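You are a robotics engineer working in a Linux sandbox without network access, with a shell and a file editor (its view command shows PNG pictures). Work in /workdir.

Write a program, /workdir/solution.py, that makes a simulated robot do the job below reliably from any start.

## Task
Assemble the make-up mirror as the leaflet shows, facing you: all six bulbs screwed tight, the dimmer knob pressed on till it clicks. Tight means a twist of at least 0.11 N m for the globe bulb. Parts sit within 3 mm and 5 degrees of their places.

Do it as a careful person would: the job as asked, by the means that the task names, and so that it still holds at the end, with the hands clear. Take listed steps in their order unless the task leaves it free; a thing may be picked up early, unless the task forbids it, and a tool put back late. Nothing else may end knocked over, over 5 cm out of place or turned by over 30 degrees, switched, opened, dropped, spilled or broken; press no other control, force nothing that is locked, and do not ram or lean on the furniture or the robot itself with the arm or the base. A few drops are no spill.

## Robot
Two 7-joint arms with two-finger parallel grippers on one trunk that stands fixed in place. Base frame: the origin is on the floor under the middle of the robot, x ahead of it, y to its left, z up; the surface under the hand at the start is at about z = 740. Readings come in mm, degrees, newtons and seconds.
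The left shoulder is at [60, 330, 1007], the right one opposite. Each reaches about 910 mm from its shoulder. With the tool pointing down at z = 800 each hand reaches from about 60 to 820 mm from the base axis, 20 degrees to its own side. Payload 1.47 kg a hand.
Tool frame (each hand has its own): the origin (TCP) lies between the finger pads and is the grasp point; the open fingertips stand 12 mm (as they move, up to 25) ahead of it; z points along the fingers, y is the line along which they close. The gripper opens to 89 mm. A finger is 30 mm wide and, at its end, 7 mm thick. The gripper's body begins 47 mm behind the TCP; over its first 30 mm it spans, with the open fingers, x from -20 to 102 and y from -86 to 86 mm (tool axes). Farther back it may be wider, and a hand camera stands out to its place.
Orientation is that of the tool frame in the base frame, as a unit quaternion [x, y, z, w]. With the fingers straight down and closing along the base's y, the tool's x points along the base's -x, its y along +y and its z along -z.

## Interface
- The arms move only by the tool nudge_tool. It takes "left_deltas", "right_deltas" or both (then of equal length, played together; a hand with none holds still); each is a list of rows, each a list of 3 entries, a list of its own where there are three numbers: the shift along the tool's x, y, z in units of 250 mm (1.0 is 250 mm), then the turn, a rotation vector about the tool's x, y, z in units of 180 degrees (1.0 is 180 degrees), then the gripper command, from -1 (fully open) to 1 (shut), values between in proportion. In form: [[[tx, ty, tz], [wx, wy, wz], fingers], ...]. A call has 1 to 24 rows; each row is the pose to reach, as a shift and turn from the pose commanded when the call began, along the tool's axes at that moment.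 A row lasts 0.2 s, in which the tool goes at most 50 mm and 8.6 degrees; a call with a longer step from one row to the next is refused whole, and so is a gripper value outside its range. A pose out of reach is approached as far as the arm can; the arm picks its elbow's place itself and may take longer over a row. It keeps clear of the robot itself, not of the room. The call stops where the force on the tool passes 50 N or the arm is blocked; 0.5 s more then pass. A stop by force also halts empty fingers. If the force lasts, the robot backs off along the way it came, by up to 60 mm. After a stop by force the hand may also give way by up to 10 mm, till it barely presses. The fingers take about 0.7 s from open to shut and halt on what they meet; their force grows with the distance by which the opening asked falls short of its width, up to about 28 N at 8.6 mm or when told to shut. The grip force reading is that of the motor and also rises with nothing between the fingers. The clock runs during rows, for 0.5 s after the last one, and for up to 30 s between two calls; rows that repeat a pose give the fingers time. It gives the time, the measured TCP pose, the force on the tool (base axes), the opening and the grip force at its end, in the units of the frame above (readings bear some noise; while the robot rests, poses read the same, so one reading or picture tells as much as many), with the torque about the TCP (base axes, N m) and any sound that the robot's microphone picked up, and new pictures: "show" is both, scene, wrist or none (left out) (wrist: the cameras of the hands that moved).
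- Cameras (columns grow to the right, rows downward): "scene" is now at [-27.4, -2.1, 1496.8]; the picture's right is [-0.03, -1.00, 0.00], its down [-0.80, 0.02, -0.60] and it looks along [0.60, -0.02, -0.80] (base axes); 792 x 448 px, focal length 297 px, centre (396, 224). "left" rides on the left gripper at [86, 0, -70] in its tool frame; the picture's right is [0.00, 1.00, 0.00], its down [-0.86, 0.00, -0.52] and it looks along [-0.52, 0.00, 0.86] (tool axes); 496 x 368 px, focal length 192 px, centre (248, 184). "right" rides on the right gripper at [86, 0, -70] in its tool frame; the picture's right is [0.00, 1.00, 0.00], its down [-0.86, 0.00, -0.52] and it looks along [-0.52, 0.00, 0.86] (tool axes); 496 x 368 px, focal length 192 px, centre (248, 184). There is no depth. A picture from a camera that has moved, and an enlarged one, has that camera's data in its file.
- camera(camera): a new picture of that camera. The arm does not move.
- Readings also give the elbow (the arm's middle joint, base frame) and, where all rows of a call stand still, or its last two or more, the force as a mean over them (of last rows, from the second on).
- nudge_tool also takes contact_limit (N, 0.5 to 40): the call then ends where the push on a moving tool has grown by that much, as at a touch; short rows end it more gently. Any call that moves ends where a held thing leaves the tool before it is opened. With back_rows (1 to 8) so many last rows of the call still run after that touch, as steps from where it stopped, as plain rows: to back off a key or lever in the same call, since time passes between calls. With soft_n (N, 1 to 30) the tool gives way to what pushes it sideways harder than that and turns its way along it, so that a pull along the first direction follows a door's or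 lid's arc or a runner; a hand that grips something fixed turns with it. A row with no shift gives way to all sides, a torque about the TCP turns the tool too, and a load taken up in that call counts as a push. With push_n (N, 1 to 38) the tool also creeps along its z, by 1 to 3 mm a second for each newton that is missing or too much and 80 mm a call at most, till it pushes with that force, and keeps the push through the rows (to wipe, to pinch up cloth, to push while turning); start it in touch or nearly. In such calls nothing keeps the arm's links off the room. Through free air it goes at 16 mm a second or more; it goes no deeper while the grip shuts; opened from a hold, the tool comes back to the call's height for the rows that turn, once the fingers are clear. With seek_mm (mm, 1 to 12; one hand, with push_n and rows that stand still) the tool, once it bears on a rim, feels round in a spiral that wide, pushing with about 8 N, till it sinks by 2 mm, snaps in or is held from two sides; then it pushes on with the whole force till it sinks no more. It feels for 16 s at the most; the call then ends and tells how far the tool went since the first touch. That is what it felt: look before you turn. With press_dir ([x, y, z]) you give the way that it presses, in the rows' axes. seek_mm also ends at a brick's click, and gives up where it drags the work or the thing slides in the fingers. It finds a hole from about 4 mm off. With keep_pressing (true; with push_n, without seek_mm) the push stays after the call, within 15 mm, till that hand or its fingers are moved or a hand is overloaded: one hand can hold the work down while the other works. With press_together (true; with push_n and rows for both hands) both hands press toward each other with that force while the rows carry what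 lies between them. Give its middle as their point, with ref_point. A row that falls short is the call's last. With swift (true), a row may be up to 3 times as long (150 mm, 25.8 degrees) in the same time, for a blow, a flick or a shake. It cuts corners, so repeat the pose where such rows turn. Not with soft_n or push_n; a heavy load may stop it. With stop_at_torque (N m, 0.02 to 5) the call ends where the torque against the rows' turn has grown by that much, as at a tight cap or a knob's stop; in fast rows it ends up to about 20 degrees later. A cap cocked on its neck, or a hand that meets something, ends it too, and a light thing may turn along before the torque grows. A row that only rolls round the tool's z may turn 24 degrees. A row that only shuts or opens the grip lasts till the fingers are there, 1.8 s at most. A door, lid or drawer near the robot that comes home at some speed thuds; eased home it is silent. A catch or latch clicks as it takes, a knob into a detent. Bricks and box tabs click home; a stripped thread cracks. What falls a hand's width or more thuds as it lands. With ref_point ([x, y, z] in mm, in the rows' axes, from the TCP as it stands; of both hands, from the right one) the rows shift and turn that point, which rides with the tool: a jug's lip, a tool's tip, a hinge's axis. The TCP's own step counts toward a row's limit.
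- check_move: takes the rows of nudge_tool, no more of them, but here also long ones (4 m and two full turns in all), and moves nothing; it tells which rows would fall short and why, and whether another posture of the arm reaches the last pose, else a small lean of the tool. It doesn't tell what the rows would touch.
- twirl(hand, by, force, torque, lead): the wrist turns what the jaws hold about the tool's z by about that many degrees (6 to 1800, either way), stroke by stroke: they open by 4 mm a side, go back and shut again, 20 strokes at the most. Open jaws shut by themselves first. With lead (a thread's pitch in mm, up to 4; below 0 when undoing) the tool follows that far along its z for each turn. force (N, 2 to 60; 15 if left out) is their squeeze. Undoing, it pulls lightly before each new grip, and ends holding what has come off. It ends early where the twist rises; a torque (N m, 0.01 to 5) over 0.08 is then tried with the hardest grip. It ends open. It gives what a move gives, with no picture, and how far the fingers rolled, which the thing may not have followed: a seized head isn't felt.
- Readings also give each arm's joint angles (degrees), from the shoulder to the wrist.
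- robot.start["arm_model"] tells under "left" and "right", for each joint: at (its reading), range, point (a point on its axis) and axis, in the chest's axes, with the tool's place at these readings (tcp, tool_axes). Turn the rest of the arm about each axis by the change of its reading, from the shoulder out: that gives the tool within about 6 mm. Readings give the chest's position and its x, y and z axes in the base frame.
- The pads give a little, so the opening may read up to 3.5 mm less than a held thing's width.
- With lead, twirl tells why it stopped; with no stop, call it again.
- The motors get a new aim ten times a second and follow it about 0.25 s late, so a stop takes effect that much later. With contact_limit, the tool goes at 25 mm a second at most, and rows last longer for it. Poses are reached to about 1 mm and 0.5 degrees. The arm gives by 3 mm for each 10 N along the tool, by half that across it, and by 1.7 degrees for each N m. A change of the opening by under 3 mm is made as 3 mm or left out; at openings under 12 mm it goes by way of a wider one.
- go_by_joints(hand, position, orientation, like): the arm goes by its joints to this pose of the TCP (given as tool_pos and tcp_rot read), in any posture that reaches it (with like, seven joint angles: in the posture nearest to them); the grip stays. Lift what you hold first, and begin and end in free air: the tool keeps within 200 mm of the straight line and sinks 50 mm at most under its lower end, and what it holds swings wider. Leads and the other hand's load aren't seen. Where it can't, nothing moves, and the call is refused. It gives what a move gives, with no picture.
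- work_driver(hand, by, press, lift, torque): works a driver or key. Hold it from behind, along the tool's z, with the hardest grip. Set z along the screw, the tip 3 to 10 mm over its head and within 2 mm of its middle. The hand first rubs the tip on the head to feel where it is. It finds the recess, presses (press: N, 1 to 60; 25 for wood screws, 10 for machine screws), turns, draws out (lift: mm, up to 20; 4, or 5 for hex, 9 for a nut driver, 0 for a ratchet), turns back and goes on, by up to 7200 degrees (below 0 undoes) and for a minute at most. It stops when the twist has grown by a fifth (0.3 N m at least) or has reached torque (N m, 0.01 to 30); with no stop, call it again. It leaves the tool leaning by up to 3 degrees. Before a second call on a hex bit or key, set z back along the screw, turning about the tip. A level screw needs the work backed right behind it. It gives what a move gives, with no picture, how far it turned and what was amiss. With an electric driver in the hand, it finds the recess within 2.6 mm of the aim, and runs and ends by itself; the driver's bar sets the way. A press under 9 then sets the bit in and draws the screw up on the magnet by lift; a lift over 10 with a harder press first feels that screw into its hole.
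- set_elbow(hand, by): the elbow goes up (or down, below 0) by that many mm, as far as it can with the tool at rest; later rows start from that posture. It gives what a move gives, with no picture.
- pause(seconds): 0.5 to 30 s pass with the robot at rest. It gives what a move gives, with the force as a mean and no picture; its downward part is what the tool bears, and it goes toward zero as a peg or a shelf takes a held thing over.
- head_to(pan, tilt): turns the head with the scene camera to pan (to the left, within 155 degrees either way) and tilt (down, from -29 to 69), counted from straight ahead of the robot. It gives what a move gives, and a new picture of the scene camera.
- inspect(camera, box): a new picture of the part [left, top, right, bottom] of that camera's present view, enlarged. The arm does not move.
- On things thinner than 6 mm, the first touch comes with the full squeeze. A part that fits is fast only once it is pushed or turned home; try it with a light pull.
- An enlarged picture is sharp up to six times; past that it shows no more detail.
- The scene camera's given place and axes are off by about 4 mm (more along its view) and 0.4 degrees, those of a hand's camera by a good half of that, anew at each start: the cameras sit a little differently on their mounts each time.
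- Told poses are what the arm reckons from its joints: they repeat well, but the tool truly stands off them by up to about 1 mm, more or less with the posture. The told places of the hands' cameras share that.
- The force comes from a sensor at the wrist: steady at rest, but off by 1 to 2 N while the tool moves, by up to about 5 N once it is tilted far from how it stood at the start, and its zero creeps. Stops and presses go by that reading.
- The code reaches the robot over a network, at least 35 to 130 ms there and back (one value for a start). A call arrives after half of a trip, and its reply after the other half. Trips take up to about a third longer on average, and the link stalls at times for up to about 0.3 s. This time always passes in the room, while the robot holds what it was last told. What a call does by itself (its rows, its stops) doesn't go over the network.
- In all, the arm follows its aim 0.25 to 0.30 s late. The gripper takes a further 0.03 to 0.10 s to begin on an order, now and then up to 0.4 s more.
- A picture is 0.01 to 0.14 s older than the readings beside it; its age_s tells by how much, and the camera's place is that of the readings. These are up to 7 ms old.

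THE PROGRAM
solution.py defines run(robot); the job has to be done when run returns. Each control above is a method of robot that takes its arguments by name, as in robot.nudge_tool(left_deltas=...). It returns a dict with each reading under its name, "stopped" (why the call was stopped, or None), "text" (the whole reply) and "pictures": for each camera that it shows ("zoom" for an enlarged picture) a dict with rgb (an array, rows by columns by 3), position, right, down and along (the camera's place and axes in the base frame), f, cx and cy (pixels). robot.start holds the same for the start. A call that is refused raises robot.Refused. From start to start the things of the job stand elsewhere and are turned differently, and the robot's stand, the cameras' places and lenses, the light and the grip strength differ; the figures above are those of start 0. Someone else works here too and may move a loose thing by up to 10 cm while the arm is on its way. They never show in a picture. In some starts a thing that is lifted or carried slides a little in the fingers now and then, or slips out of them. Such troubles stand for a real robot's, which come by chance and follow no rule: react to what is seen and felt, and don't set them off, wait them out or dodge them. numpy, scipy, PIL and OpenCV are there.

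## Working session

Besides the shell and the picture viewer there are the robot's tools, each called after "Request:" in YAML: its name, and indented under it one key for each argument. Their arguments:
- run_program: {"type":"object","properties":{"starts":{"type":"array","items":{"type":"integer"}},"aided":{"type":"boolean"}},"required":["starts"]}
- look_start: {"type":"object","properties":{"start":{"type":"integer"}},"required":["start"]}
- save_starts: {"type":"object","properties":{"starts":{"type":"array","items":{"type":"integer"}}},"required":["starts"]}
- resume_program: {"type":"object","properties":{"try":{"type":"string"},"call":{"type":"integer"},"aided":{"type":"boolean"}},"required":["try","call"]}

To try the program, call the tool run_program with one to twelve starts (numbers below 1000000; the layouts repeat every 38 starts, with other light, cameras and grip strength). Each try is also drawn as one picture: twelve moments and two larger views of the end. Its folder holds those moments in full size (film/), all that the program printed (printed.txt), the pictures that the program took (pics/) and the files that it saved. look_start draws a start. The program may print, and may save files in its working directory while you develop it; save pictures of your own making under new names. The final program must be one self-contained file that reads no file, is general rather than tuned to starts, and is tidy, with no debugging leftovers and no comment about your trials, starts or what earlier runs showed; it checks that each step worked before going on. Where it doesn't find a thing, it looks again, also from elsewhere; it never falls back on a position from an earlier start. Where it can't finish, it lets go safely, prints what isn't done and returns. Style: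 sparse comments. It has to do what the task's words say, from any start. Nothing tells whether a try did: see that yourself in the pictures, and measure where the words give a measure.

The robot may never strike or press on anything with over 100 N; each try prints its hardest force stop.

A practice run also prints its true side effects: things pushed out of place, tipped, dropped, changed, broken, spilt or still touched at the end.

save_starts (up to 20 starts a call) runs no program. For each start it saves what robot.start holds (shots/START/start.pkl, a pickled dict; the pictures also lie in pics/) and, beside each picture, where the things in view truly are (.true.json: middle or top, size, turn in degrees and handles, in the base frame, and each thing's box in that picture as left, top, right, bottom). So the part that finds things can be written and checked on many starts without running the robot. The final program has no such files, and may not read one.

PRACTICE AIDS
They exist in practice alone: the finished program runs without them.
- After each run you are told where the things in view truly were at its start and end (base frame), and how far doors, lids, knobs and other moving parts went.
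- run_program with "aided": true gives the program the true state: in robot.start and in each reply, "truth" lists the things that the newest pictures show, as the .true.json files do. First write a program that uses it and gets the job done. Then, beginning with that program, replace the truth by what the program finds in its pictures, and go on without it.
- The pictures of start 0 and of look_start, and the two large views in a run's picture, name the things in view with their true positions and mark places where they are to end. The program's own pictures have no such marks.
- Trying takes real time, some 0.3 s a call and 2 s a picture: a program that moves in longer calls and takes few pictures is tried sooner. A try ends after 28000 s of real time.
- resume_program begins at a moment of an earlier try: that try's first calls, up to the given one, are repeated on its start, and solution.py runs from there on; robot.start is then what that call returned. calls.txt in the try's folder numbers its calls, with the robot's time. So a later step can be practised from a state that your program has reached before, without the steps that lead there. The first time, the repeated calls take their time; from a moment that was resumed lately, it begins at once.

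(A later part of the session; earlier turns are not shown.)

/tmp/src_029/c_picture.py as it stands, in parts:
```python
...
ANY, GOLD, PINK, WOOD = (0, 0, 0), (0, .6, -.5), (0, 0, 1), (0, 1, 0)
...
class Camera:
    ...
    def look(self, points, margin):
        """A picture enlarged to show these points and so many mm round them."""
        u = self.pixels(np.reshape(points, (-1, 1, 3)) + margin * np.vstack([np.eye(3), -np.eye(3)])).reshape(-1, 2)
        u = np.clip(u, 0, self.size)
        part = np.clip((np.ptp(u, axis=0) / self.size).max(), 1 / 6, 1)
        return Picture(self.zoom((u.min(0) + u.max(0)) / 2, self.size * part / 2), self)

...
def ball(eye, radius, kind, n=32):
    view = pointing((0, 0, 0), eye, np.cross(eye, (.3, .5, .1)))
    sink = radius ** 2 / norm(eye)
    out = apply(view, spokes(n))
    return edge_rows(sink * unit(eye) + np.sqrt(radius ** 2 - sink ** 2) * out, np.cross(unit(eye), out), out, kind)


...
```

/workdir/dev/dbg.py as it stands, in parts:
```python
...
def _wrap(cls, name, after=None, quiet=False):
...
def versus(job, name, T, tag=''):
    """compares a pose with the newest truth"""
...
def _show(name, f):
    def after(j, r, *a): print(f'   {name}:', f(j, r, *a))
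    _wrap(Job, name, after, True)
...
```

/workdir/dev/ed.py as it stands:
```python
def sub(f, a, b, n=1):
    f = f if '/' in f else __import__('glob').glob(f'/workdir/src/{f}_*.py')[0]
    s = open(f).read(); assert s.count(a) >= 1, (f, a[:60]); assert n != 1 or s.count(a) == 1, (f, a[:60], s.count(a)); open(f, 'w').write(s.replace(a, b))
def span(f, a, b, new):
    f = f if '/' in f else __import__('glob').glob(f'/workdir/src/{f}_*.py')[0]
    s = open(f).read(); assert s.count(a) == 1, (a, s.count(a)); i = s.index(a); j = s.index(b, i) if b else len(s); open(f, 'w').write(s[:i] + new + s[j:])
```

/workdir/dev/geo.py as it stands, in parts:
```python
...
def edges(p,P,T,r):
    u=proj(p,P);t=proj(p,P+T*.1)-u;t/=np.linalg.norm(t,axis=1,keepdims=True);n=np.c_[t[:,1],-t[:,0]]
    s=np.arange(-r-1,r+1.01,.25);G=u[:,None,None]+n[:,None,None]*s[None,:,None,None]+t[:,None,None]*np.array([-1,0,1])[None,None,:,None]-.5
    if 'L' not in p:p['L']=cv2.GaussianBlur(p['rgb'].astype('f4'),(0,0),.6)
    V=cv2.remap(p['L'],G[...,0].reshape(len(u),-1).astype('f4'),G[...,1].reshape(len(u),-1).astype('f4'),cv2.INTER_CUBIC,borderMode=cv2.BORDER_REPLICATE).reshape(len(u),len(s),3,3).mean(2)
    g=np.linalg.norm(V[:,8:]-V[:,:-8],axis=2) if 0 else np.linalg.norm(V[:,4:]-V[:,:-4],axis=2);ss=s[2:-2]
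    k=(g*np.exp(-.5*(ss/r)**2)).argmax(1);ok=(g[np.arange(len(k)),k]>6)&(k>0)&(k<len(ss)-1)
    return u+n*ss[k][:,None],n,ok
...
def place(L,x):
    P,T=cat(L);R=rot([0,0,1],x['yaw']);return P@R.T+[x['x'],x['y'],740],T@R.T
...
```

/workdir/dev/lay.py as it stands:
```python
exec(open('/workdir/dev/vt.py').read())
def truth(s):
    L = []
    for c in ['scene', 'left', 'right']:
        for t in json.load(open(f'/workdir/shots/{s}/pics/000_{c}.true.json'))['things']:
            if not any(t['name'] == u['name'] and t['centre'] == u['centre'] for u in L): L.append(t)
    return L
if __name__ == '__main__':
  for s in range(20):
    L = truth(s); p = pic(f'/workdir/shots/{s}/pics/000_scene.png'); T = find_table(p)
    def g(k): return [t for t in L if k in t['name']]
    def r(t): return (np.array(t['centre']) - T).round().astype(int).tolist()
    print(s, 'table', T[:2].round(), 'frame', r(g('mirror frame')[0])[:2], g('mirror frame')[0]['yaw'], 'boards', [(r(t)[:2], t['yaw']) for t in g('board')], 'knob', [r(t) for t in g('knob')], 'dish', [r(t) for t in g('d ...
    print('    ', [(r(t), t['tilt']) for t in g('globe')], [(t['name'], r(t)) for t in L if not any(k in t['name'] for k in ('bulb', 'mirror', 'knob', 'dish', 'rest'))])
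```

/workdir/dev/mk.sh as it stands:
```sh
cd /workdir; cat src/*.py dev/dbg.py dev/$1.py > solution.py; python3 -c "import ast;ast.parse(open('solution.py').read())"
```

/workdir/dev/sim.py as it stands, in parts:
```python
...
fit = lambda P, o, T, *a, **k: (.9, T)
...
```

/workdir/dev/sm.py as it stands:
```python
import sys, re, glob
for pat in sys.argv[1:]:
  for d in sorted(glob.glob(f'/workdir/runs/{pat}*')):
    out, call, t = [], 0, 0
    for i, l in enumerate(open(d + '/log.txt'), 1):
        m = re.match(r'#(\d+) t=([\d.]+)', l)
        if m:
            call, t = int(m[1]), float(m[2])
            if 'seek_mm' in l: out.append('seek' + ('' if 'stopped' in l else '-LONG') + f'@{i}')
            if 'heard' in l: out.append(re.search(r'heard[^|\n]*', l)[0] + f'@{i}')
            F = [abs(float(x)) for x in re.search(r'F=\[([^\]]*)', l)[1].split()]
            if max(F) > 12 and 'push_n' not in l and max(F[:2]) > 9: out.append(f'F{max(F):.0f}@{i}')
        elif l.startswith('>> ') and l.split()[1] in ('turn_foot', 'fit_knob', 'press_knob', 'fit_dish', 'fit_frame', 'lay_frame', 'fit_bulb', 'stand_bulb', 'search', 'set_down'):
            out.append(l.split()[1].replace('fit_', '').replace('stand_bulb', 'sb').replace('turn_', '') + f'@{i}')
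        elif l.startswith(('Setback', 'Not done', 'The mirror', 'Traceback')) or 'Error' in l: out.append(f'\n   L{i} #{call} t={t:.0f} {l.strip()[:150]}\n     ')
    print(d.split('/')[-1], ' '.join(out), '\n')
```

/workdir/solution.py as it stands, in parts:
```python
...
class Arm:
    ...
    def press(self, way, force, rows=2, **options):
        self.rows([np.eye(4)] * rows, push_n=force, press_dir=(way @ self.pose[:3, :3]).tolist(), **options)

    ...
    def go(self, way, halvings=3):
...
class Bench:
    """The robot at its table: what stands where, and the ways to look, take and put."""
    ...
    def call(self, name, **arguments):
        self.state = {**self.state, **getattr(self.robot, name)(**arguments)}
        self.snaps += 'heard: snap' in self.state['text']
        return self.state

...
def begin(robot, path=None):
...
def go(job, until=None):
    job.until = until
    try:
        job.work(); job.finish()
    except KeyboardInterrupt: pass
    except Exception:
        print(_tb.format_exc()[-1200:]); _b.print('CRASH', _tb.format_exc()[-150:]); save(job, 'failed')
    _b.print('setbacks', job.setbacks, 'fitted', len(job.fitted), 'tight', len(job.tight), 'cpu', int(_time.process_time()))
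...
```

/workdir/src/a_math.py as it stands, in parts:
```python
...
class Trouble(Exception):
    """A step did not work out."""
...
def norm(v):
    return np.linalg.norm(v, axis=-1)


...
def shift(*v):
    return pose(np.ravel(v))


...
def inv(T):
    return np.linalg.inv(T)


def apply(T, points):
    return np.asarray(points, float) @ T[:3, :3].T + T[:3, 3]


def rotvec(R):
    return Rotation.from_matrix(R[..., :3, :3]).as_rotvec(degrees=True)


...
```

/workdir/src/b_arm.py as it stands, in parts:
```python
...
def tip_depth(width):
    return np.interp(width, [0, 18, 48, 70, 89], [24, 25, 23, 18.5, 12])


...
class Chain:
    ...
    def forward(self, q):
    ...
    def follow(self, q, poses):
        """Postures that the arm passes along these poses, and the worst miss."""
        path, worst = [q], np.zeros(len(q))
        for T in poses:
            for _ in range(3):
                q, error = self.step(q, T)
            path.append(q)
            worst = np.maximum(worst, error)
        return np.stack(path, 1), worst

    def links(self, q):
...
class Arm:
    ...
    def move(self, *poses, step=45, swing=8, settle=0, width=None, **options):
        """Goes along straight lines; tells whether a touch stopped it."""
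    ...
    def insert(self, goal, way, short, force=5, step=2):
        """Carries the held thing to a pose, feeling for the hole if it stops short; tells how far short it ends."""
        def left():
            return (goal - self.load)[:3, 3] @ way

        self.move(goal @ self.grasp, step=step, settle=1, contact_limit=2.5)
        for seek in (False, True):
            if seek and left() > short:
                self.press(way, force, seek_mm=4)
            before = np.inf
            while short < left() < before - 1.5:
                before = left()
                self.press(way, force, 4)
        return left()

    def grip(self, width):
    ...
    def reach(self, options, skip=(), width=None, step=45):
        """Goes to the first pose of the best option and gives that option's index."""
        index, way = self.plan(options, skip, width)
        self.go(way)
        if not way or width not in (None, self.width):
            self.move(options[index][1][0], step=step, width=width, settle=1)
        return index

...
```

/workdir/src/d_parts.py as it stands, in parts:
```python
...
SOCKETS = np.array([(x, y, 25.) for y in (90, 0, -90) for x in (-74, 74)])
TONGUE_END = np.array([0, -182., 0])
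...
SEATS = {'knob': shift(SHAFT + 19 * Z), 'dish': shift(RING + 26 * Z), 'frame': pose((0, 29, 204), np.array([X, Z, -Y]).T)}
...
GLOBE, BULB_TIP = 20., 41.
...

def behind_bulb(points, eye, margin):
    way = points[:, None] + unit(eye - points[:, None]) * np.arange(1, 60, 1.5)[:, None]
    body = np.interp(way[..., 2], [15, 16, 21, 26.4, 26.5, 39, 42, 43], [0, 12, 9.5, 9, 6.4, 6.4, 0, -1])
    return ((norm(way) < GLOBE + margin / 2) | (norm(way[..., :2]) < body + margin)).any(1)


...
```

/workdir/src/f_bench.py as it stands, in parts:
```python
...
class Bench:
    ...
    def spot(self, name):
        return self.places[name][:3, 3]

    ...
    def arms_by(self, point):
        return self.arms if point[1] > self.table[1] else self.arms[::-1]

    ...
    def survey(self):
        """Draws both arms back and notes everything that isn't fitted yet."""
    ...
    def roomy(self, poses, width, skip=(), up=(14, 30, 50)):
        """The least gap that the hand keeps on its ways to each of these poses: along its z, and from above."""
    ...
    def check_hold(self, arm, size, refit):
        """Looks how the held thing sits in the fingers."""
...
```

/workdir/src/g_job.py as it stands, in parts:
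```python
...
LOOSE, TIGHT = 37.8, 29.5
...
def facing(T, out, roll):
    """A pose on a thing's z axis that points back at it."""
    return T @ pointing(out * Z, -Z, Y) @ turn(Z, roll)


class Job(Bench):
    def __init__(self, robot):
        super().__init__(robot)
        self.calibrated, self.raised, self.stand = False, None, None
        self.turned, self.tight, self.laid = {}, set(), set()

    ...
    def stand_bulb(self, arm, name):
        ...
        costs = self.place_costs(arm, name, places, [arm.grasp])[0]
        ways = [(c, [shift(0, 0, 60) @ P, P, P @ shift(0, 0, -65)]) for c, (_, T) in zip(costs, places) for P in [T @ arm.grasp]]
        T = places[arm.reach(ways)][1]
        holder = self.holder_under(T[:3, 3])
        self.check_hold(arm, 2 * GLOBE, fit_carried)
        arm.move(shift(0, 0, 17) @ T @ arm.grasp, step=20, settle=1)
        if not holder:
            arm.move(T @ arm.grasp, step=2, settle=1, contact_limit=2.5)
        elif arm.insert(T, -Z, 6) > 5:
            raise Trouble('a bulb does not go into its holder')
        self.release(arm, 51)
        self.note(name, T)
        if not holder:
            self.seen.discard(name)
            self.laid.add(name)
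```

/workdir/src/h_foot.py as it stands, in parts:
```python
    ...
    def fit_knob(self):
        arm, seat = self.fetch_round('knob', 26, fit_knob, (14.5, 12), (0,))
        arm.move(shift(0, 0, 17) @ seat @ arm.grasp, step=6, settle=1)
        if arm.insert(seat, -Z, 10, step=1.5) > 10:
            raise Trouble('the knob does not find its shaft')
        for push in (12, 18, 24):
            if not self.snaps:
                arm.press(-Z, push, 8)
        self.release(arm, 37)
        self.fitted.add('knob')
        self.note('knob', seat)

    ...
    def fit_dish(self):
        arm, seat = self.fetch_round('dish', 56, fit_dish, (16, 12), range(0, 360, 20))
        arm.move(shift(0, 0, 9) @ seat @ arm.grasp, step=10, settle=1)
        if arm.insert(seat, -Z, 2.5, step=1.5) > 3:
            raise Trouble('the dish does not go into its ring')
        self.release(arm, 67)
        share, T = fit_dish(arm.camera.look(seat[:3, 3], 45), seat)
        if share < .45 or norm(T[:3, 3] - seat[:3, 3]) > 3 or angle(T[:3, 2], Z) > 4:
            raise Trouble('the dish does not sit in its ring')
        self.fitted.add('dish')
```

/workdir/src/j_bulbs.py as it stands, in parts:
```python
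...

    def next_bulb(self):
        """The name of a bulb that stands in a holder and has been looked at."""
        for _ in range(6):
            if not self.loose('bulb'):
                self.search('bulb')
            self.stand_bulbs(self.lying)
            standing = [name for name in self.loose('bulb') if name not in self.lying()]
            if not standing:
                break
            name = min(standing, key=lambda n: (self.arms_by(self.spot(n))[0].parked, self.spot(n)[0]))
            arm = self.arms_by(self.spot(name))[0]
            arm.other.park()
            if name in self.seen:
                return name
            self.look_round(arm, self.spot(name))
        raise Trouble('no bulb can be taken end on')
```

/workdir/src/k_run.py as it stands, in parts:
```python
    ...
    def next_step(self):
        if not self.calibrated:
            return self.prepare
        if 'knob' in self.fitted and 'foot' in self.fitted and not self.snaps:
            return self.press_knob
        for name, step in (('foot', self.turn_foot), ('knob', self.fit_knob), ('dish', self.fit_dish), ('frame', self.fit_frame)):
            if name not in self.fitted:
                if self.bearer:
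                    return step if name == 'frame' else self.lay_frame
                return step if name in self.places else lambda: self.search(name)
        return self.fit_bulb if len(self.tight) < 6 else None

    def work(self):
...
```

View /workdir/v/a.png

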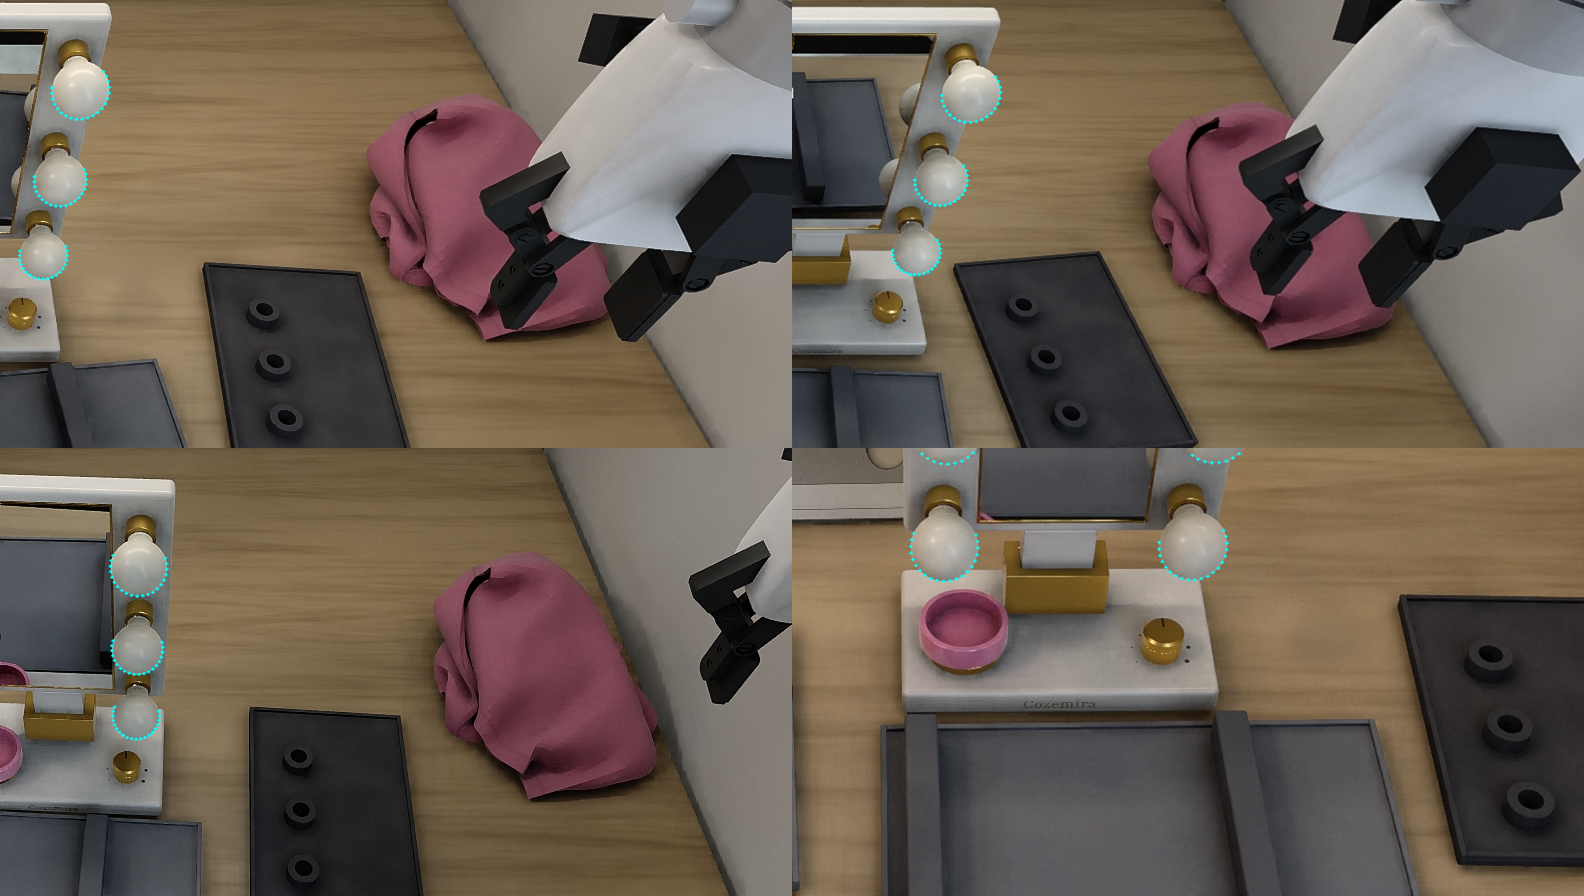

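```bash
cd /workdir && python3 - <<'E'
exec(open('dev/ed.py').read())
sub('b', 'tells how far short it ends."""', 'tells whether it got there."""')
sub('b', "        return left()\n", "        return left() <= short\n")
sub('g', "elif arm.insert(T, -Z, 6) > 5:", "elif not arm.insert(T, -Z, 4.5):")
sub('k', "arm.insert(T, -Z, 6)", "arm.insert(T, -Z, 4.5)")
sub('h', "if arm.insert(seat, -Z, 2.5, step=1.5) > 3:", "if not arm.insert(seat, -Z, 2.8, step=1.5):")
sub('h', """        if arm.insert(seat, -Z, 10, step=1.5) > 10:
            raise Trouble('the knob does not find its shaft')
""", """        self.check_hold(arm, 26, fit_knob)
        if not arm.insert(seat, -Z, 10, step=1.5):
            raise Trouble('the knob does not find its shaft')
""")
sub('h', "        arm.move(shift(0, 0, 17) @ seat @ arm.grasp, step=6, settle=1)\n        self.check_hold(arm, 26, fit_knob)\n", """        for _ in range(3):
            arm.move(shift(0, 0, 17) @ seat @ arm.grasp, step=6, settle=1)
            self.check_hold(arm, 26, fit_knob)
            if norm(rotvec(inv(seat) @ arm.load)) < 2.5:
                break
""")
sub('d', '''def behind_bulb(''', '''def lamps_outline(eye):
    """The six globes of the finished frame, about the end of its tongue."""
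    rows = [ball(eye - centre, GLOBE, ANY) + np.r_[centre, np.zeros(9)] for centre in SOCKETS - TONGUE_END + 27.5 * Z]
    return np.vstack([edges[edges[:, 8] > -.3] for edges in rows])


def behind_bulb(''')
sub('j', '''    def next_bulb(self):''', '''    def frame_lean(self):
        """How far the middle of the finished frame stands ahead of its place."""
        seat = self.places['foot'] @ SEATS['frame']
        picture = self.scene.look(apply(seat, SOCKETS + TIGHT * Z), 35)
        share, T = fit([picture], lamps_outline, seat @ shift(TONGUE_END), (1, .5, 1, 3, 1.5, 1), 8)
        if share < .5:
            raise Trouble('the mirror is not where it was')
        return apply(inv(seat) @ T, -TONGUE_END)[2]

    def right_frame(self):
        """The bulbs tip the frame forward. Tipping it back slides its tongue to the slot's front wall, which holds it upright."""
        arm = self.arms_by(self.spot('foot'))[0]
        for push in (12, 14, 15):
            self.survey()
            if self.frame_lean() < 2:
                break
            top = self.places['foot'] @ SEATS['frame'] @ shift(0, 112, 9)
            pokes = np.array([facing(top, tip_depth(0), roll) for roll in range(0, 360, 15)])
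            gaps = self.roomy(pokes @ shift(0, 0, push), 0, ('frame',), ())
            ways = [(max(0, 20 - gap) if gap > 8 else np.inf, [P @ shift(0, 0, -90), P]) for P, gap in zip(pokes, gaps)]
            P = pokes[arm.reach(ways, width=0)]
            arm.move(P @ shift(0, 0, -18), step=25, settle=1)
            arm.move(P @ shift(0, 0, push), step=3, settle=1, contact_limit=6)
            arm.move(P @ shift(0, 0, -12), step=2)
            arm.move(P @ shift(0, 0, -90), step=25)
        self.righted = True

    def next_bulb(self):''')
sub('g', "self.calibrated, self.raised, self.stand = False, None, None", "self.calibrated, self.righted, self.raised, self.stand = False, False, None, None")
sub('k', "        return self.fit_bulb if len(self.tight) < 6 else None\n", "        return self.fit_bulb if len(self.tight) < 6 else None if self.righted else self.right_frame\n")
E
cat >> dev/dbg.py <<'E'
_show('frame_lean', lambda j, r: (versus(j, 'frame', j.places['foot'] @ SEATS['frame']), versus(j, 'foot', j.places['foot']), f'{r:.2f}')[2])
_wrap(Job, 'right_frame')
E
grep -n "def fit\b\|^def \|^    def \|^class " dev/sim.py | head -60; cat dev/e15.py
```

```text
7:class World:
8:    def __init__(w, seed):
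36:class Robot:
38:    def __init__(s, w):
42:    def out(s, dt):
47:    def where(s): return '<'.join(f.name for f in traceback.extract_stack()[::-1] if f.name not in ('where', 'audit', 'call', 'rows', 'nudge_tool', 'go_by_joints', 'g', 'go', 'work', 'one', '<module>'))[:70]
48:    def audit(s, h, path):
53:    def nudge_tool(s, **k):
72:    def go_by_joints(s, hand, position, orientation, like):
76:    def head_to(s, **k): return {**s.out(1), 'pictures': {'scene': s.start['pictures']['scene']}}
77:class Picture(Picture):
78:    def __init__(s, shot, camera): s.camera, s.told, s.f, s.middle = camera, camera.carrier() @ camera.offset, 300, np.zeros(2)
80:def near(L, p): return min(L, key=lambda T: norm(T[:3, 3] - p))
98:def wrap_(cls, name, after):
100:    def g(s, *a, **k):
103:def taken(job, _, arm, name, *a):
106:def put(job, name, arm, *a):
112:def back(job, name, arm):
117:def plan(s, options, skip=(), width=None):
131:def tighten(self, arm, k, first, span):
135:def one(seed):
def run(robot):
    job = begin(robot, '/workdir/runs/022_start0/state_framed.pkl'); job.calls = 205; job.forget('bulb 29'); job.fitted |= {'foot'}; job.calibrated = True; job.snaps = 1
    go(job, lambda j: len(j.tight) >= 2 or j.setbacks > 1)
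```

```bash
cd /workdir && sed -n 77,160p dev/sim.py | cut -c1-200; cat dev/sims.sh
```

```text
class Picture(Picture):
    def __init__(s, shot, camera): s.camera, s.told, s.f, s.middle = camera, camera.carrier() @ camera.offset, 300, np.zeros(2)
Camera.look = Camera.overview = lambda s, *a: Picture(None, s)
def near(L, p): return min(L, key=lambda T: norm(T[:3, 3] - p))
find_table = lambda p: W.table
find_cloth = lambda *a: W.cloth
find_leaflet = lambda *a: (.9, W.leaflet)
find_frame = lambda *a: (.9, W.frame)
find_foot = lambda *a: (.9, W.foot)
find_boards = lambda *a: [(.9, T) for T in W.boards]
holders_on = lambda p, T: min(W.holders, key=lambda H: norm(H[0] - T[:3, 3]))
find_round = lambda p, outline, *a: (.9, W.round['knob' if outline is knob_outline else 'dish'])
find_globes = lambda p, c, reach, free: [(.9, shift(T[:3, 3])) for T in W.bulbs if norm((T[:3, 3] - c)[:2]) < reach]
fit_globe = lambda p, c: (.9, near(W.bulbs, c)[:3, 3])
bulb_axis = lambda views: (9, near(W.bulbs, views[0][1])[:3, 2])
fit_carried = fit_held = fit_limb = lambda p, T, *a: (.9, T)
fit_collar = lambda *a: (.9, 37)
fit_foot = lambda p, T: (.9, W.foot)
pointer_yaw = lambda p, T: pose(T[:3, 3], W.round['knob'][:3, :3]) if 'knob' in W.round else T
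match = lambda p, o, poses, *a: (.9, poses[0] if o is mouth_outline else poses[len(poses) // 2])
fit = lambda P, o, T, *a, **k: (.9, T)
def wrap_(cls, name, after):
    f = getattr(cls, name)
    def g(s, *a, **k):
        before = a[0].held; r = f(s, *a, **k); after(s, before, *a); return r
    setattr(cls, name, g)
def taken(job, _, arm, name, *a):
    if name.startswith('bulb'): T = near(W.bulbs, arm.source[:3, 3]); W.bulbs = [B for B in W.bulbs if B is not T]
    W.round.pop(name, None); W.log.append(f'{arm.side[0]}{name[0].upper()}' + (f'{a[1]:.0f}' if name == 'foot' else ''))
def put(job, name, arm, *a):
    T = job.places[name]
    if name.startswith('bulb'):
        lay = not job.holder_under(T[:3, 3]); W.bulbs.append(turn(Z, W.rng.normal(0, 30) * lay, T[:3, 3]) @ T); W.log.append('lay' if lay else '|')
    if name == 'foot': W.foot = T
wrap_(Bench, 'take', taken); wrap_(Bench, 'release', put)
def back(job, name, arm):
    if name.startswith('bulb'): W.bulbs.append(arm.source)
    elif name in ROUND: W.round[name] = arm.source
wrap_(Job, 'set_down', back)
_plan = Arm.plan
def plan(s, options, skip=(), width=None):
    try: return _plan(s, options, skip, width)
    except Cramped:
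        O = sorted([o for o in options if np.isfinite(o[0])], key=lambda o: o[0]); st = dict(opts=len(O), ik=0, follow=0, margin=0, pace=0, arm=0, hand=0)
        for base, poses in O[:60:3]:
            rng = np.random.default_rng(0); q = s.chain.solve(poses[0], np.radians(rng.uniform([-110, -50, -150, 40, -170, -60, -170], [110, 90, 150, 150, 170, 150, 170], (48, 7)))); st['ik'] += len(q
            if not len(q): continue
            P, miss = s.chain.follow(q, between(poses, 30, 8)); ok = miss < .5; st['follow'] += ok.sum(); ok &= s.chain.margin(P).min(1) > 3; st['margin'] += ok.sum()
            ok &= np.degrees(np.abs(np.diff(P, axis=1)).max((1, 2), initial=0)) < 25; st['pace'] += ok.sum()
            if ok.any(): a, h = s.gaps(P[ok], skip, width); st['arm'] += (a.min(1) > 8).sum(); st['hand'] += ((a.min(1) > 8) & (h[:, 0] > 2)).sum()
        W.log.append('{' + ' '.join(f'{k}={v}' for k, v in st.items()) + '}')
        if os.environ.get('STOP'): globals().update(A=s, OPT=options, SKIP=skip, WIDTH=width); raise KeyboardInterrupt
        raise
Arm.plan = plan
def tighten(self, arm, k, first, span):
    self.regrip(arm, k, first); arm.roll(span); arm.grip(49); arm.roll(-span); arm.grip(0) if 0 else None; arm.roll(W.rng.uniform(30, span))
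    self.tight.add(k); arm.move(arm.pose @ shift(0, 0, -65), step=25); W.log.append(f'k{k}:{span}'); self.robot.t += 50
Job.tighten = tighten
def one(seed):
    global W, print
    W = World(seed); W.log = []; robot = Robot(W); job = robot.job = Job(robot); t = time.process_time()
    import builtins
    print = lambda *a: (W.log.append(f'\n    !{a[0]} ({robot.calls} {"<".join(f.name for f in traceback.extract_tb(sys.exc_info()[2])[::-1])[:90]})\n    ') if sys.exc_info()[2] else W.log.append(a[0][
    for a in job.arms: a.bias = np.zeros(3)
    try: job.work(); job.finish()
    except KeyboardInterrupt: pass
    except Exception: W.log.append(traceback.format_exc()[-900:])
    print = builtins.print
    print(f'{seed} {W.table[:2]} foot {W.foot[:2, 3].round()} t={robot.t:.0f} cpu={time.process_time() - t:.0f}', ' '.join(W.log).replace(' |', '|').replace('The mirror is assembled and all six bulbs 
    return job
if __name__ == '__main__':
    for s in sys.argv[1:]: job = one(int(s))
# usage: sims.sh seeds...  (two at a time)
cd /workdir; echo "$@" | tr ' ' '\n' | xargs -P 2 -n 1 python3 dev/sim.py 2>&1 | cut -c1-330 | grep -v '^ *$' | awk '{k=$0; sub(/\([0-9]+ /,"(",k)} k!=p && k!=pp {print} {pp=p; p=k}'
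```

```bash
cd /workdir && python3 - <<'E'
exec(open('dev/ed.py').read())
sub('dev/sim.py', "Job.tighten = tighten\n", "Job.tighten = tighten\ndef _lean(job):\n    W.leans = getattr(W, 'leans', 0) + 1; W.log.append('lean'); return 4 * (W.leans < 2)\nJob.frame_lean = _lean\n")
E
sh dev/sims.sh 0 11 13 18 105 111
cat > dev/e17.py <<'E'
def run(robot):
    job = begin(robot)
    def until(j):
        if 'frame' not in j.fitted and not hasattr(j, 'hooked'):
            j.hooked = True
        return False
    go(job, until)
    if job.righted:
        job.call('pause', seconds=30); job.frame_lean()
_release = Bench.release
def _rel(job, arm, *a):
    if arm.held == 'frame' and job.table[0] < 300:
        arm.press(-Z, 30, 10); arm.press(-Z, 3, 6)
    _release(job, arm, *a)
Bench.release = _rel
E
sh dev/mk.sh e17; python3 -c "import ast;ast.parse(open('solution.py').read())"
```

```text
11 [ 368. -115.] foot [722. -95.] t=903 cpu=44 rB| rF34 rF66 rK lD lB| lB| rB| rB| lB| lB k4:135 lB k2:300 lB k0:300 rB k5:135 rB k3:300 rB k1:300 lean lean OK
0 [269.  35.] foot [606.  15.] t=908 cpu=48 rB| rF34 rK lD lB| lB| rB| rB lay rB| lB| lB k4:135 lB k2:300 lB k0:300 rB k5:135 rB k3:300 rB k1:300 lean lean OK
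13 [272. -58.] foot [608. -38.] t=890 cpu=44 lF34 rK lD lB| lB| lB| rB| rB| rB| rB k5:135 rB k3:300 rB k1:300 lB k4:135 lB k2:300 lB k0:300 lean lean OK
18 [272.  26.] foot [608.   6.] t=902 cpu=48 rB| lF34 rK lD rB| rB| lB| lB| lB| lB k4:135 lB k2:300 lB k0:300 rB k5:135 rB k3:300 rB k1:300 lean lean OK
105 [225.  35.] foot [594.  15.] t=880 cpu=47 lF34 rK lD lB| lB| lB| rB| rB| rB| lB k4:135 lB k2:300 lB k0:300 rB k5:135 rB k3:300 rB k1:300 lean lean OK
111 [ 272. -115.] foot [626. -95.] t=879 cpu=45 rB| rF34 rK lD lB| lB| rB| rB| lB| lB k4:135 lB k2:300 lB k0:300 rB k5:135 rB k3:300 rB k1:300 lean lean OK 
     [l arm -70 hand -86 park<survey<prepare]
```

Request:
run_program:
  starts: [0,2,4,5]
  aided: true

```text
start 0: the program ran to its end; ended at 1092 s after 638 calls; force stops 0; side effects: none; picture: runs/031_start0/film.png
truly, at the start (base frame, mm): mirror foot middle [672.0, 16.0, 767.0], turned -113.0 degrees; mirror frame middle [435.0, 36.0, 789.0], turned -2.0 degrees; ring dish middle [582.0, 330.0, 761.0], turned -88.0 degrees; dimmer knob middle [565.0, -215.0, 757.0], turned -179.0 degrees; globe bulb middle [352.0, 247.0, 756.0], turned 23.0 degrees; globe bulb middle [514.0, 334.0, 764.0], turned -65.0 degrees; globe bulb middle [576.0, 245.0, 766.0], turned 118.0 degrees; globe bulb middle [625.0, -181.0, 764.0], turned 157.0 degrees; globe bulb middle [554.0, -101.0, 756.0], turned 68.0 degrees; globe bulb middle [386.0, -377.0, 756.0], turned 124.0 degrees; grey bulb board middle [554.0, 299.0, 750.0], turned -88.0 degrees; black bulb board middle [555.0, -235.0, 750.0], turned -90.0 degrees; frame rest middle [434.0, 32.0, 756.0], turned -92.0 degrees; bulb mirror leaflet middle [815.0, 420.0, 873.0], turned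 -92.0 degrees
truly, at the end (base frame, mm): mirror foot middle [606.0, 14.0, 767.0], turned -90.0 degrees; mirror frame middle [628.0, 13.0, 913.0], turned -90.0 degrees; ring dish middle [589.0, 74.0, 773.0], turned -158.0 degrees; dimmer knob middle [584.0, -52.0, 770.0], turned -89.0 degrees; globe bulb middle [594.0, 87.0, 854.0], turned 90.0 degrees; globe bulb middle [594.0, 87.0, 944.0], turned 90.0 degrees; globe bulb middle [594.0, 87.0, 1034.0], turned 90.0 degrees; globe bulb middle [594.0, -61.0, 1034.0], turned -90.0 degrees; globe bulb middle [594.0, -61.0, 854.0], turned 90.0 degrees; globe bulb middle [594.0, -61.0, 944.0], turned 90.0 degrees; grey bulb board middle [552.0, 303.0, 750.0], turned -88.0 degrees
setbacks 0 fitted 10 tight 6 cpu 124

start 2: the program ran to its end; ended at 933 s after 576 calls; force stops 0; side effects: none; picture: runs/031_start2/film.png
truly, at the start (base frame, mm): mirror foot middle [641.0, -9.0, 767.0], turned 14.0 degrees; mirror frame middle [368.0, 46.0, 789.0], turned 5.0 degrees; ring dish middle [535.0, 335.0, 761.0], turned -90.0 degrees; dimmer knob middle [538.0, -272.0, 757.0], turned -145.0 degrees; globe bulb middle [465.0, 342.0, 764.0], turned 78.0 degrees; globe bulb middle [559.0, 470.0, 759.0], turned -52.0 degrees; globe bulb middle [583.0, 318.0, 764.0], turned 148.0 degrees; globe bulb middle [434.0, -280.0, 765.0], turned -130.0 degrees; globe bulb middle [492.0, -192.0, 778.0], turned -88.0 degrees; globe bulb middle [587.0, -205.0, 764.0], turned 102.0 degrees; frame rest middle [369.0, 42.0, 756.0], turned -85.0 degrees; black bulb board middle [508.0, -221.0, 750.0], turned -88.0 degrees; grey bulb board middle [505.0, 305.0, 750.0], turned -90.0 degrees
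truly, at the end (base frame, mm): mirror foot middle [545.0, 19.0, 767.0], turned -90.0 degrees; mirror frame middle [567.0, 19.0, 913.0], turned -90.0 degrees; ring dish middle [528.0, 78.0, 773.0], turned -140.0 degrees; dimmer knob middle [523.0, -47.0, 770.0], turned -90.0 degrees; globe bulb middle [533.0, 93.0, 944.0], turned 90.0 degrees; globe bulb middle [533.0, 93.0, 1034.0], turned 90.0 degrees; globe bulb middle [533.0, 93.0, 854.0], turned -90.0 degrees; globe bulb middle [533.0, -55.0, 854.0], turned 90.0 degrees; globe bulb middle [533.0, -55.0, 944.0], turned -90.0 degrees; globe bulb middle [533.0, -55.0, 1034.0], turned 89.0 degrees; grey bulb board middle [506.0, 303.0, 750.0], turned -90.0 degrees; black bulb board middle [508.0, -221.0, 750.0], turned -88.0 degrees
setbacks 0 fitted 10 tight 6 cpu 105

start 4: the program ran to its end; ended at 1118 s after 688 calls; force stops 0; side effects: none; picture: runs/031_start4/film.png
truly, at the start (base frame, mm): mirror foot middle [700.0, -37.0, 767.0], turned -88.0 degrees; mirror frame middle [495.0, 39.0, 789.0], turned 0.0 degrees; ring dish middle [561.0, 352.0, 761.0], turned -58.0 degrees; dimmer knob middle [491.0, -307.0, 757.0], turned -144.0 degrees; globe bulb middle [403.0, 212.0, 756.0], turned 54.0 degrees; globe bulb middle [756.0, 205.0, 756.0], turned 25.0 degrees; globe bulb middle [656.0, 373.0, 764.0], turned 32.0 degrees; globe bulb middle [550.0, -183.0, 769.0], turned -127.0 degrees; globe bulb middle [567.0, -278.0, 764.0], turned 83.0 degrees; globe bulb middle [664.0, -267.0, 764.0], turned 84.0 degrees; black bulb board middle [582.0, -248.0, 750.0], turned -88.0 degrees; frame rest middle [495.0, 35.0, 756.0], turned -90.0 degrees; grey bulb board middle [605.0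, 305.0, 750.0], turned -90.0 degrees
truly, at the end (base frame, mm): mirror foot middle [665.0, 16.0, 767.0], turned -90.0 degrees; mirror frame middle [684.0, 16.0, 913.0], turned -90.0 degrees; ring dish middle [648.0, 76.0, 773.0], turned -8.0 degrees; dimmer knob middle [643.0, -50.0, 770.0], turned -86.0 degrees; globe bulb middle [424.0, 37.0, 764.0], turned 65.0 degrees; globe bulb middle [652.0, 90.0, 853.0], turned -89.0 degrees; globe bulb middle [649.0, 90.0, 943.0], turned 88.0 degrees; globe bulb middle [649.0, -58.0, 943.0], turned 89.0 degrees; globe bulb middle [646.0, -58.0, 1033.0], turned 87.0 degrees; globe bulb middle [650.0, -58.0, 853.0], turned -90.0 degrees
setbacks 6 fitted 10 tight 5 cpu 136

start 5: the program ran to its end; ended at 1047 s after 622 calls; force stops 0; side effects: none; picture: runs/031_start5/film.png
truly, at the start (base frame, mm): mirror foot middle [654.0, 23.0, 767.0], turned -7.0 degrees; mirror frame middle [406.0, 29.0, 789.0], turned 8.0 degrees; ring dish middle [535.0, 335.0, 761.0], turned -90.0 degrees; dimmer knob middle [527.0, -222.0, 757.0], turned -96.0 degrees; globe bulb middle [403.0, 335.0, 764.0], turned -156.0 degrees; globe bulb middle [311.0, 297.0, 756.0], turned 18.0 degrees; globe bulb middle [547.0, 244.0, 765.0], turned -11.0 degrees; globe bulb middle [427.0, -308.0, 764.0], turned -114.0 degrees; globe bulb middle [575.0, -306.0, 764.0], turned -170.0 degrees; globe bulb middle [587.0, -162.0, 764.0], turned 74.0 degrees; grey bulb board middle [505.0, 305.0, 750.0], turned -90.0 degrees; black bulb board middle [505.0, -235.0, 750.0], turned -90.0 degrees; frame rest middle [406.0, 25.0, 756.0], turned -82.0 degrees; bulb mirror leaflet middle [791.0, 406.0, 873.0], turned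 -82.0 degrees
truly, at the end (base frame, mm): mirror foot middle [579.0, 46.0, 767.0], turned -92.0 degrees; mirror frame middle [601.0, 45.0, 913.0], turned -92.0 degrees; ring dish middle [563.0, 106.0, 773.0], turned -141.0 degrees; dimmer knob middle [556.0, -19.0, 770.0], turned -91.0 degrees; globe bulb middle [569.0, 120.0, 944.0], turned 88.0 degrees; globe bulb middle [569.0, 120.0, 1034.0], turned -92.0 degrees; globe bulb middle [569.0, 120.0, 854.0], turned -92.0 degrees; globe bulb middle [565.0, -28.0, 1034.0], turned -92.0 degrees; globe bulb middle [565.0, -28.0, 854.0], turned 88.0 degrees; globe bulb middle [565.0, -28.0, 944.0], turned 89.0 degrees; grey bulb board middle [504.0, 307.0, 750.0], turned -90.0 degrees; black bulb board middle [504.0, -233.0, 750.0], turned -90.0 degrees
setbacks 1 fitted 10 tight 6 cpu 124
```

```bash
cd /workdir && python3 dev/sm.py 031 | cut -c1-260; grep -A1 "push_n=30" runs/031_*/log.txt | sed 's/ q=\[[^]]*\]//' | cut -c1-200; grep -h "frame_lean" runs/031_*/log.txt | tr '\n' ' '
```

```text
031_start0 foot@41 sb@48 seek@67 knob@86 heard: snap@117 dish@121 frame@149 sb@150 sb@152 sb@171 seek@189 sb@197 sb@221 seek@241 sb@247 sb@250 seek@269 sb@276 sb@299 bulb@336 sb@339 bulb@437 bulb@488 bulb@543 bulb@618 bulb@671 
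   L747 #620 t=1055 The mirror is assembled and all six bulbs are tight.
      

031_start2 foot@41 knob@59 heard: snap@90 dish@94 frame@122 sb@124 sb@145 sb@155 sb@175 sb@197 sb@220 seek@239 bulb@277 bulb@350 bulb@400 bulb@455 bulb@530 bulb@584 
   L661 #556 t=898 The mirror is assembled and all six bulbs are tight.
      

031_start4 foot@41 knob@59 heard: snap@87 dish@91 frame@118 sb@120 sb@145 sb@172 sb@194 sb@217 sb@241 seek@260 sb@267 seek@286 bulb@325 bulb@404 bulb@456 bulb@511 bulb@586 bulb@649 heard: thud@715 
   L720 #611 t=1016 Setback: a bulb is not seen in its socket.
      bulb@729 
   L736 #625 t=1035 Setback: a bulb is not seen in its socket.
      bulb@745 
   L752 #639 t=1054 Setback: a bulb is not seen in its socket.
      bulb@761 
   L768 #652 t=1073 Setback: a bulb is not seen in its socket.
      bulb@777 
   L784 #666 t=1091 Setback: a bulb is not seen in its socket.
      bulb@793 
   L800 #680 t=1110 Setback: a bulb is not seen in its socket.
      
   L806 #684 t=1118 Not done: 1 of the bulbs are not tight.
      

031_start5 foot@41 knob@59 heard: snap@90 dish@94 frame@121 sb@122 sb@147 sb@169 seek@188 sb@192 seek@211 sb@214 sb@238 bulb@295 bulb@367 bulb@417 bulb@467 bulb@535 bulb@588 
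   L602 #499 t=838 Setback: stopped (right hand): the arm was blocked (hand on something outside); the commanded pose is now the measured one.
      set_down@605 bulb@617 
   L715 #610 t=1014 The mirror is assembled and all six bulbs are tight.
      

runs/031_start0/log.txt:#253 t=417.0 nudg10 R push_n=30 p=[637.3 -47.3 987.6] F=[-2.9 -4.9 29.3] T=[0.53 0.61 0.19] op=19.9 
runs/031_start0/log.txt-#254 t=418.9 nudg6 R push_n=3 p=[635.7 -46.6 988.1] F=[0.6 0.6 2.9] T=[0.49 -0.08 0.03] op=19.9 
--
runs/031_start2/log.txt:#210 t=311.3 nudg10 R push_n=30 p=[576.6 -43.3 986.9] F=[-3.7 -4.2 30.2] T=[0.39 0.56 0.08] op=19.9 
runs/031_start2/log.txt-#211 t=313.1 nudg6 R push_n=3 p=[575.1 -43.3 987.0] F=[-0.3 2.2 3.3] T=[0.43 -0.14 -0.12] op=19.9 
--
runs/031_start5/log.txt:#222 t=353.5 nudg10 R push_n=30 p=[613.9 -15.2 987.0] F=[-1.3 -7.3 29.8] T=[0.44 0.45 0.32] op=20.0 
runs/031_start5/log.txt-#223 t=355.3 nudg6 R push_n=3 p=[613.1 -13.5 987.9] F=[2.4 -1.5 3.6] T=[0.44 -0.19 0.20] op=20.0 
   frame_lean: 4.32    frame_lean: 0.16    frame_lean: 0.18    frame_lean: 5.77    frame_lean: 1.66    frame_lean: 1.66    frame_lean: 6.53    frame_lean: 2.36    frame_lean: 2.25    frame_lean: 2.25 
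```

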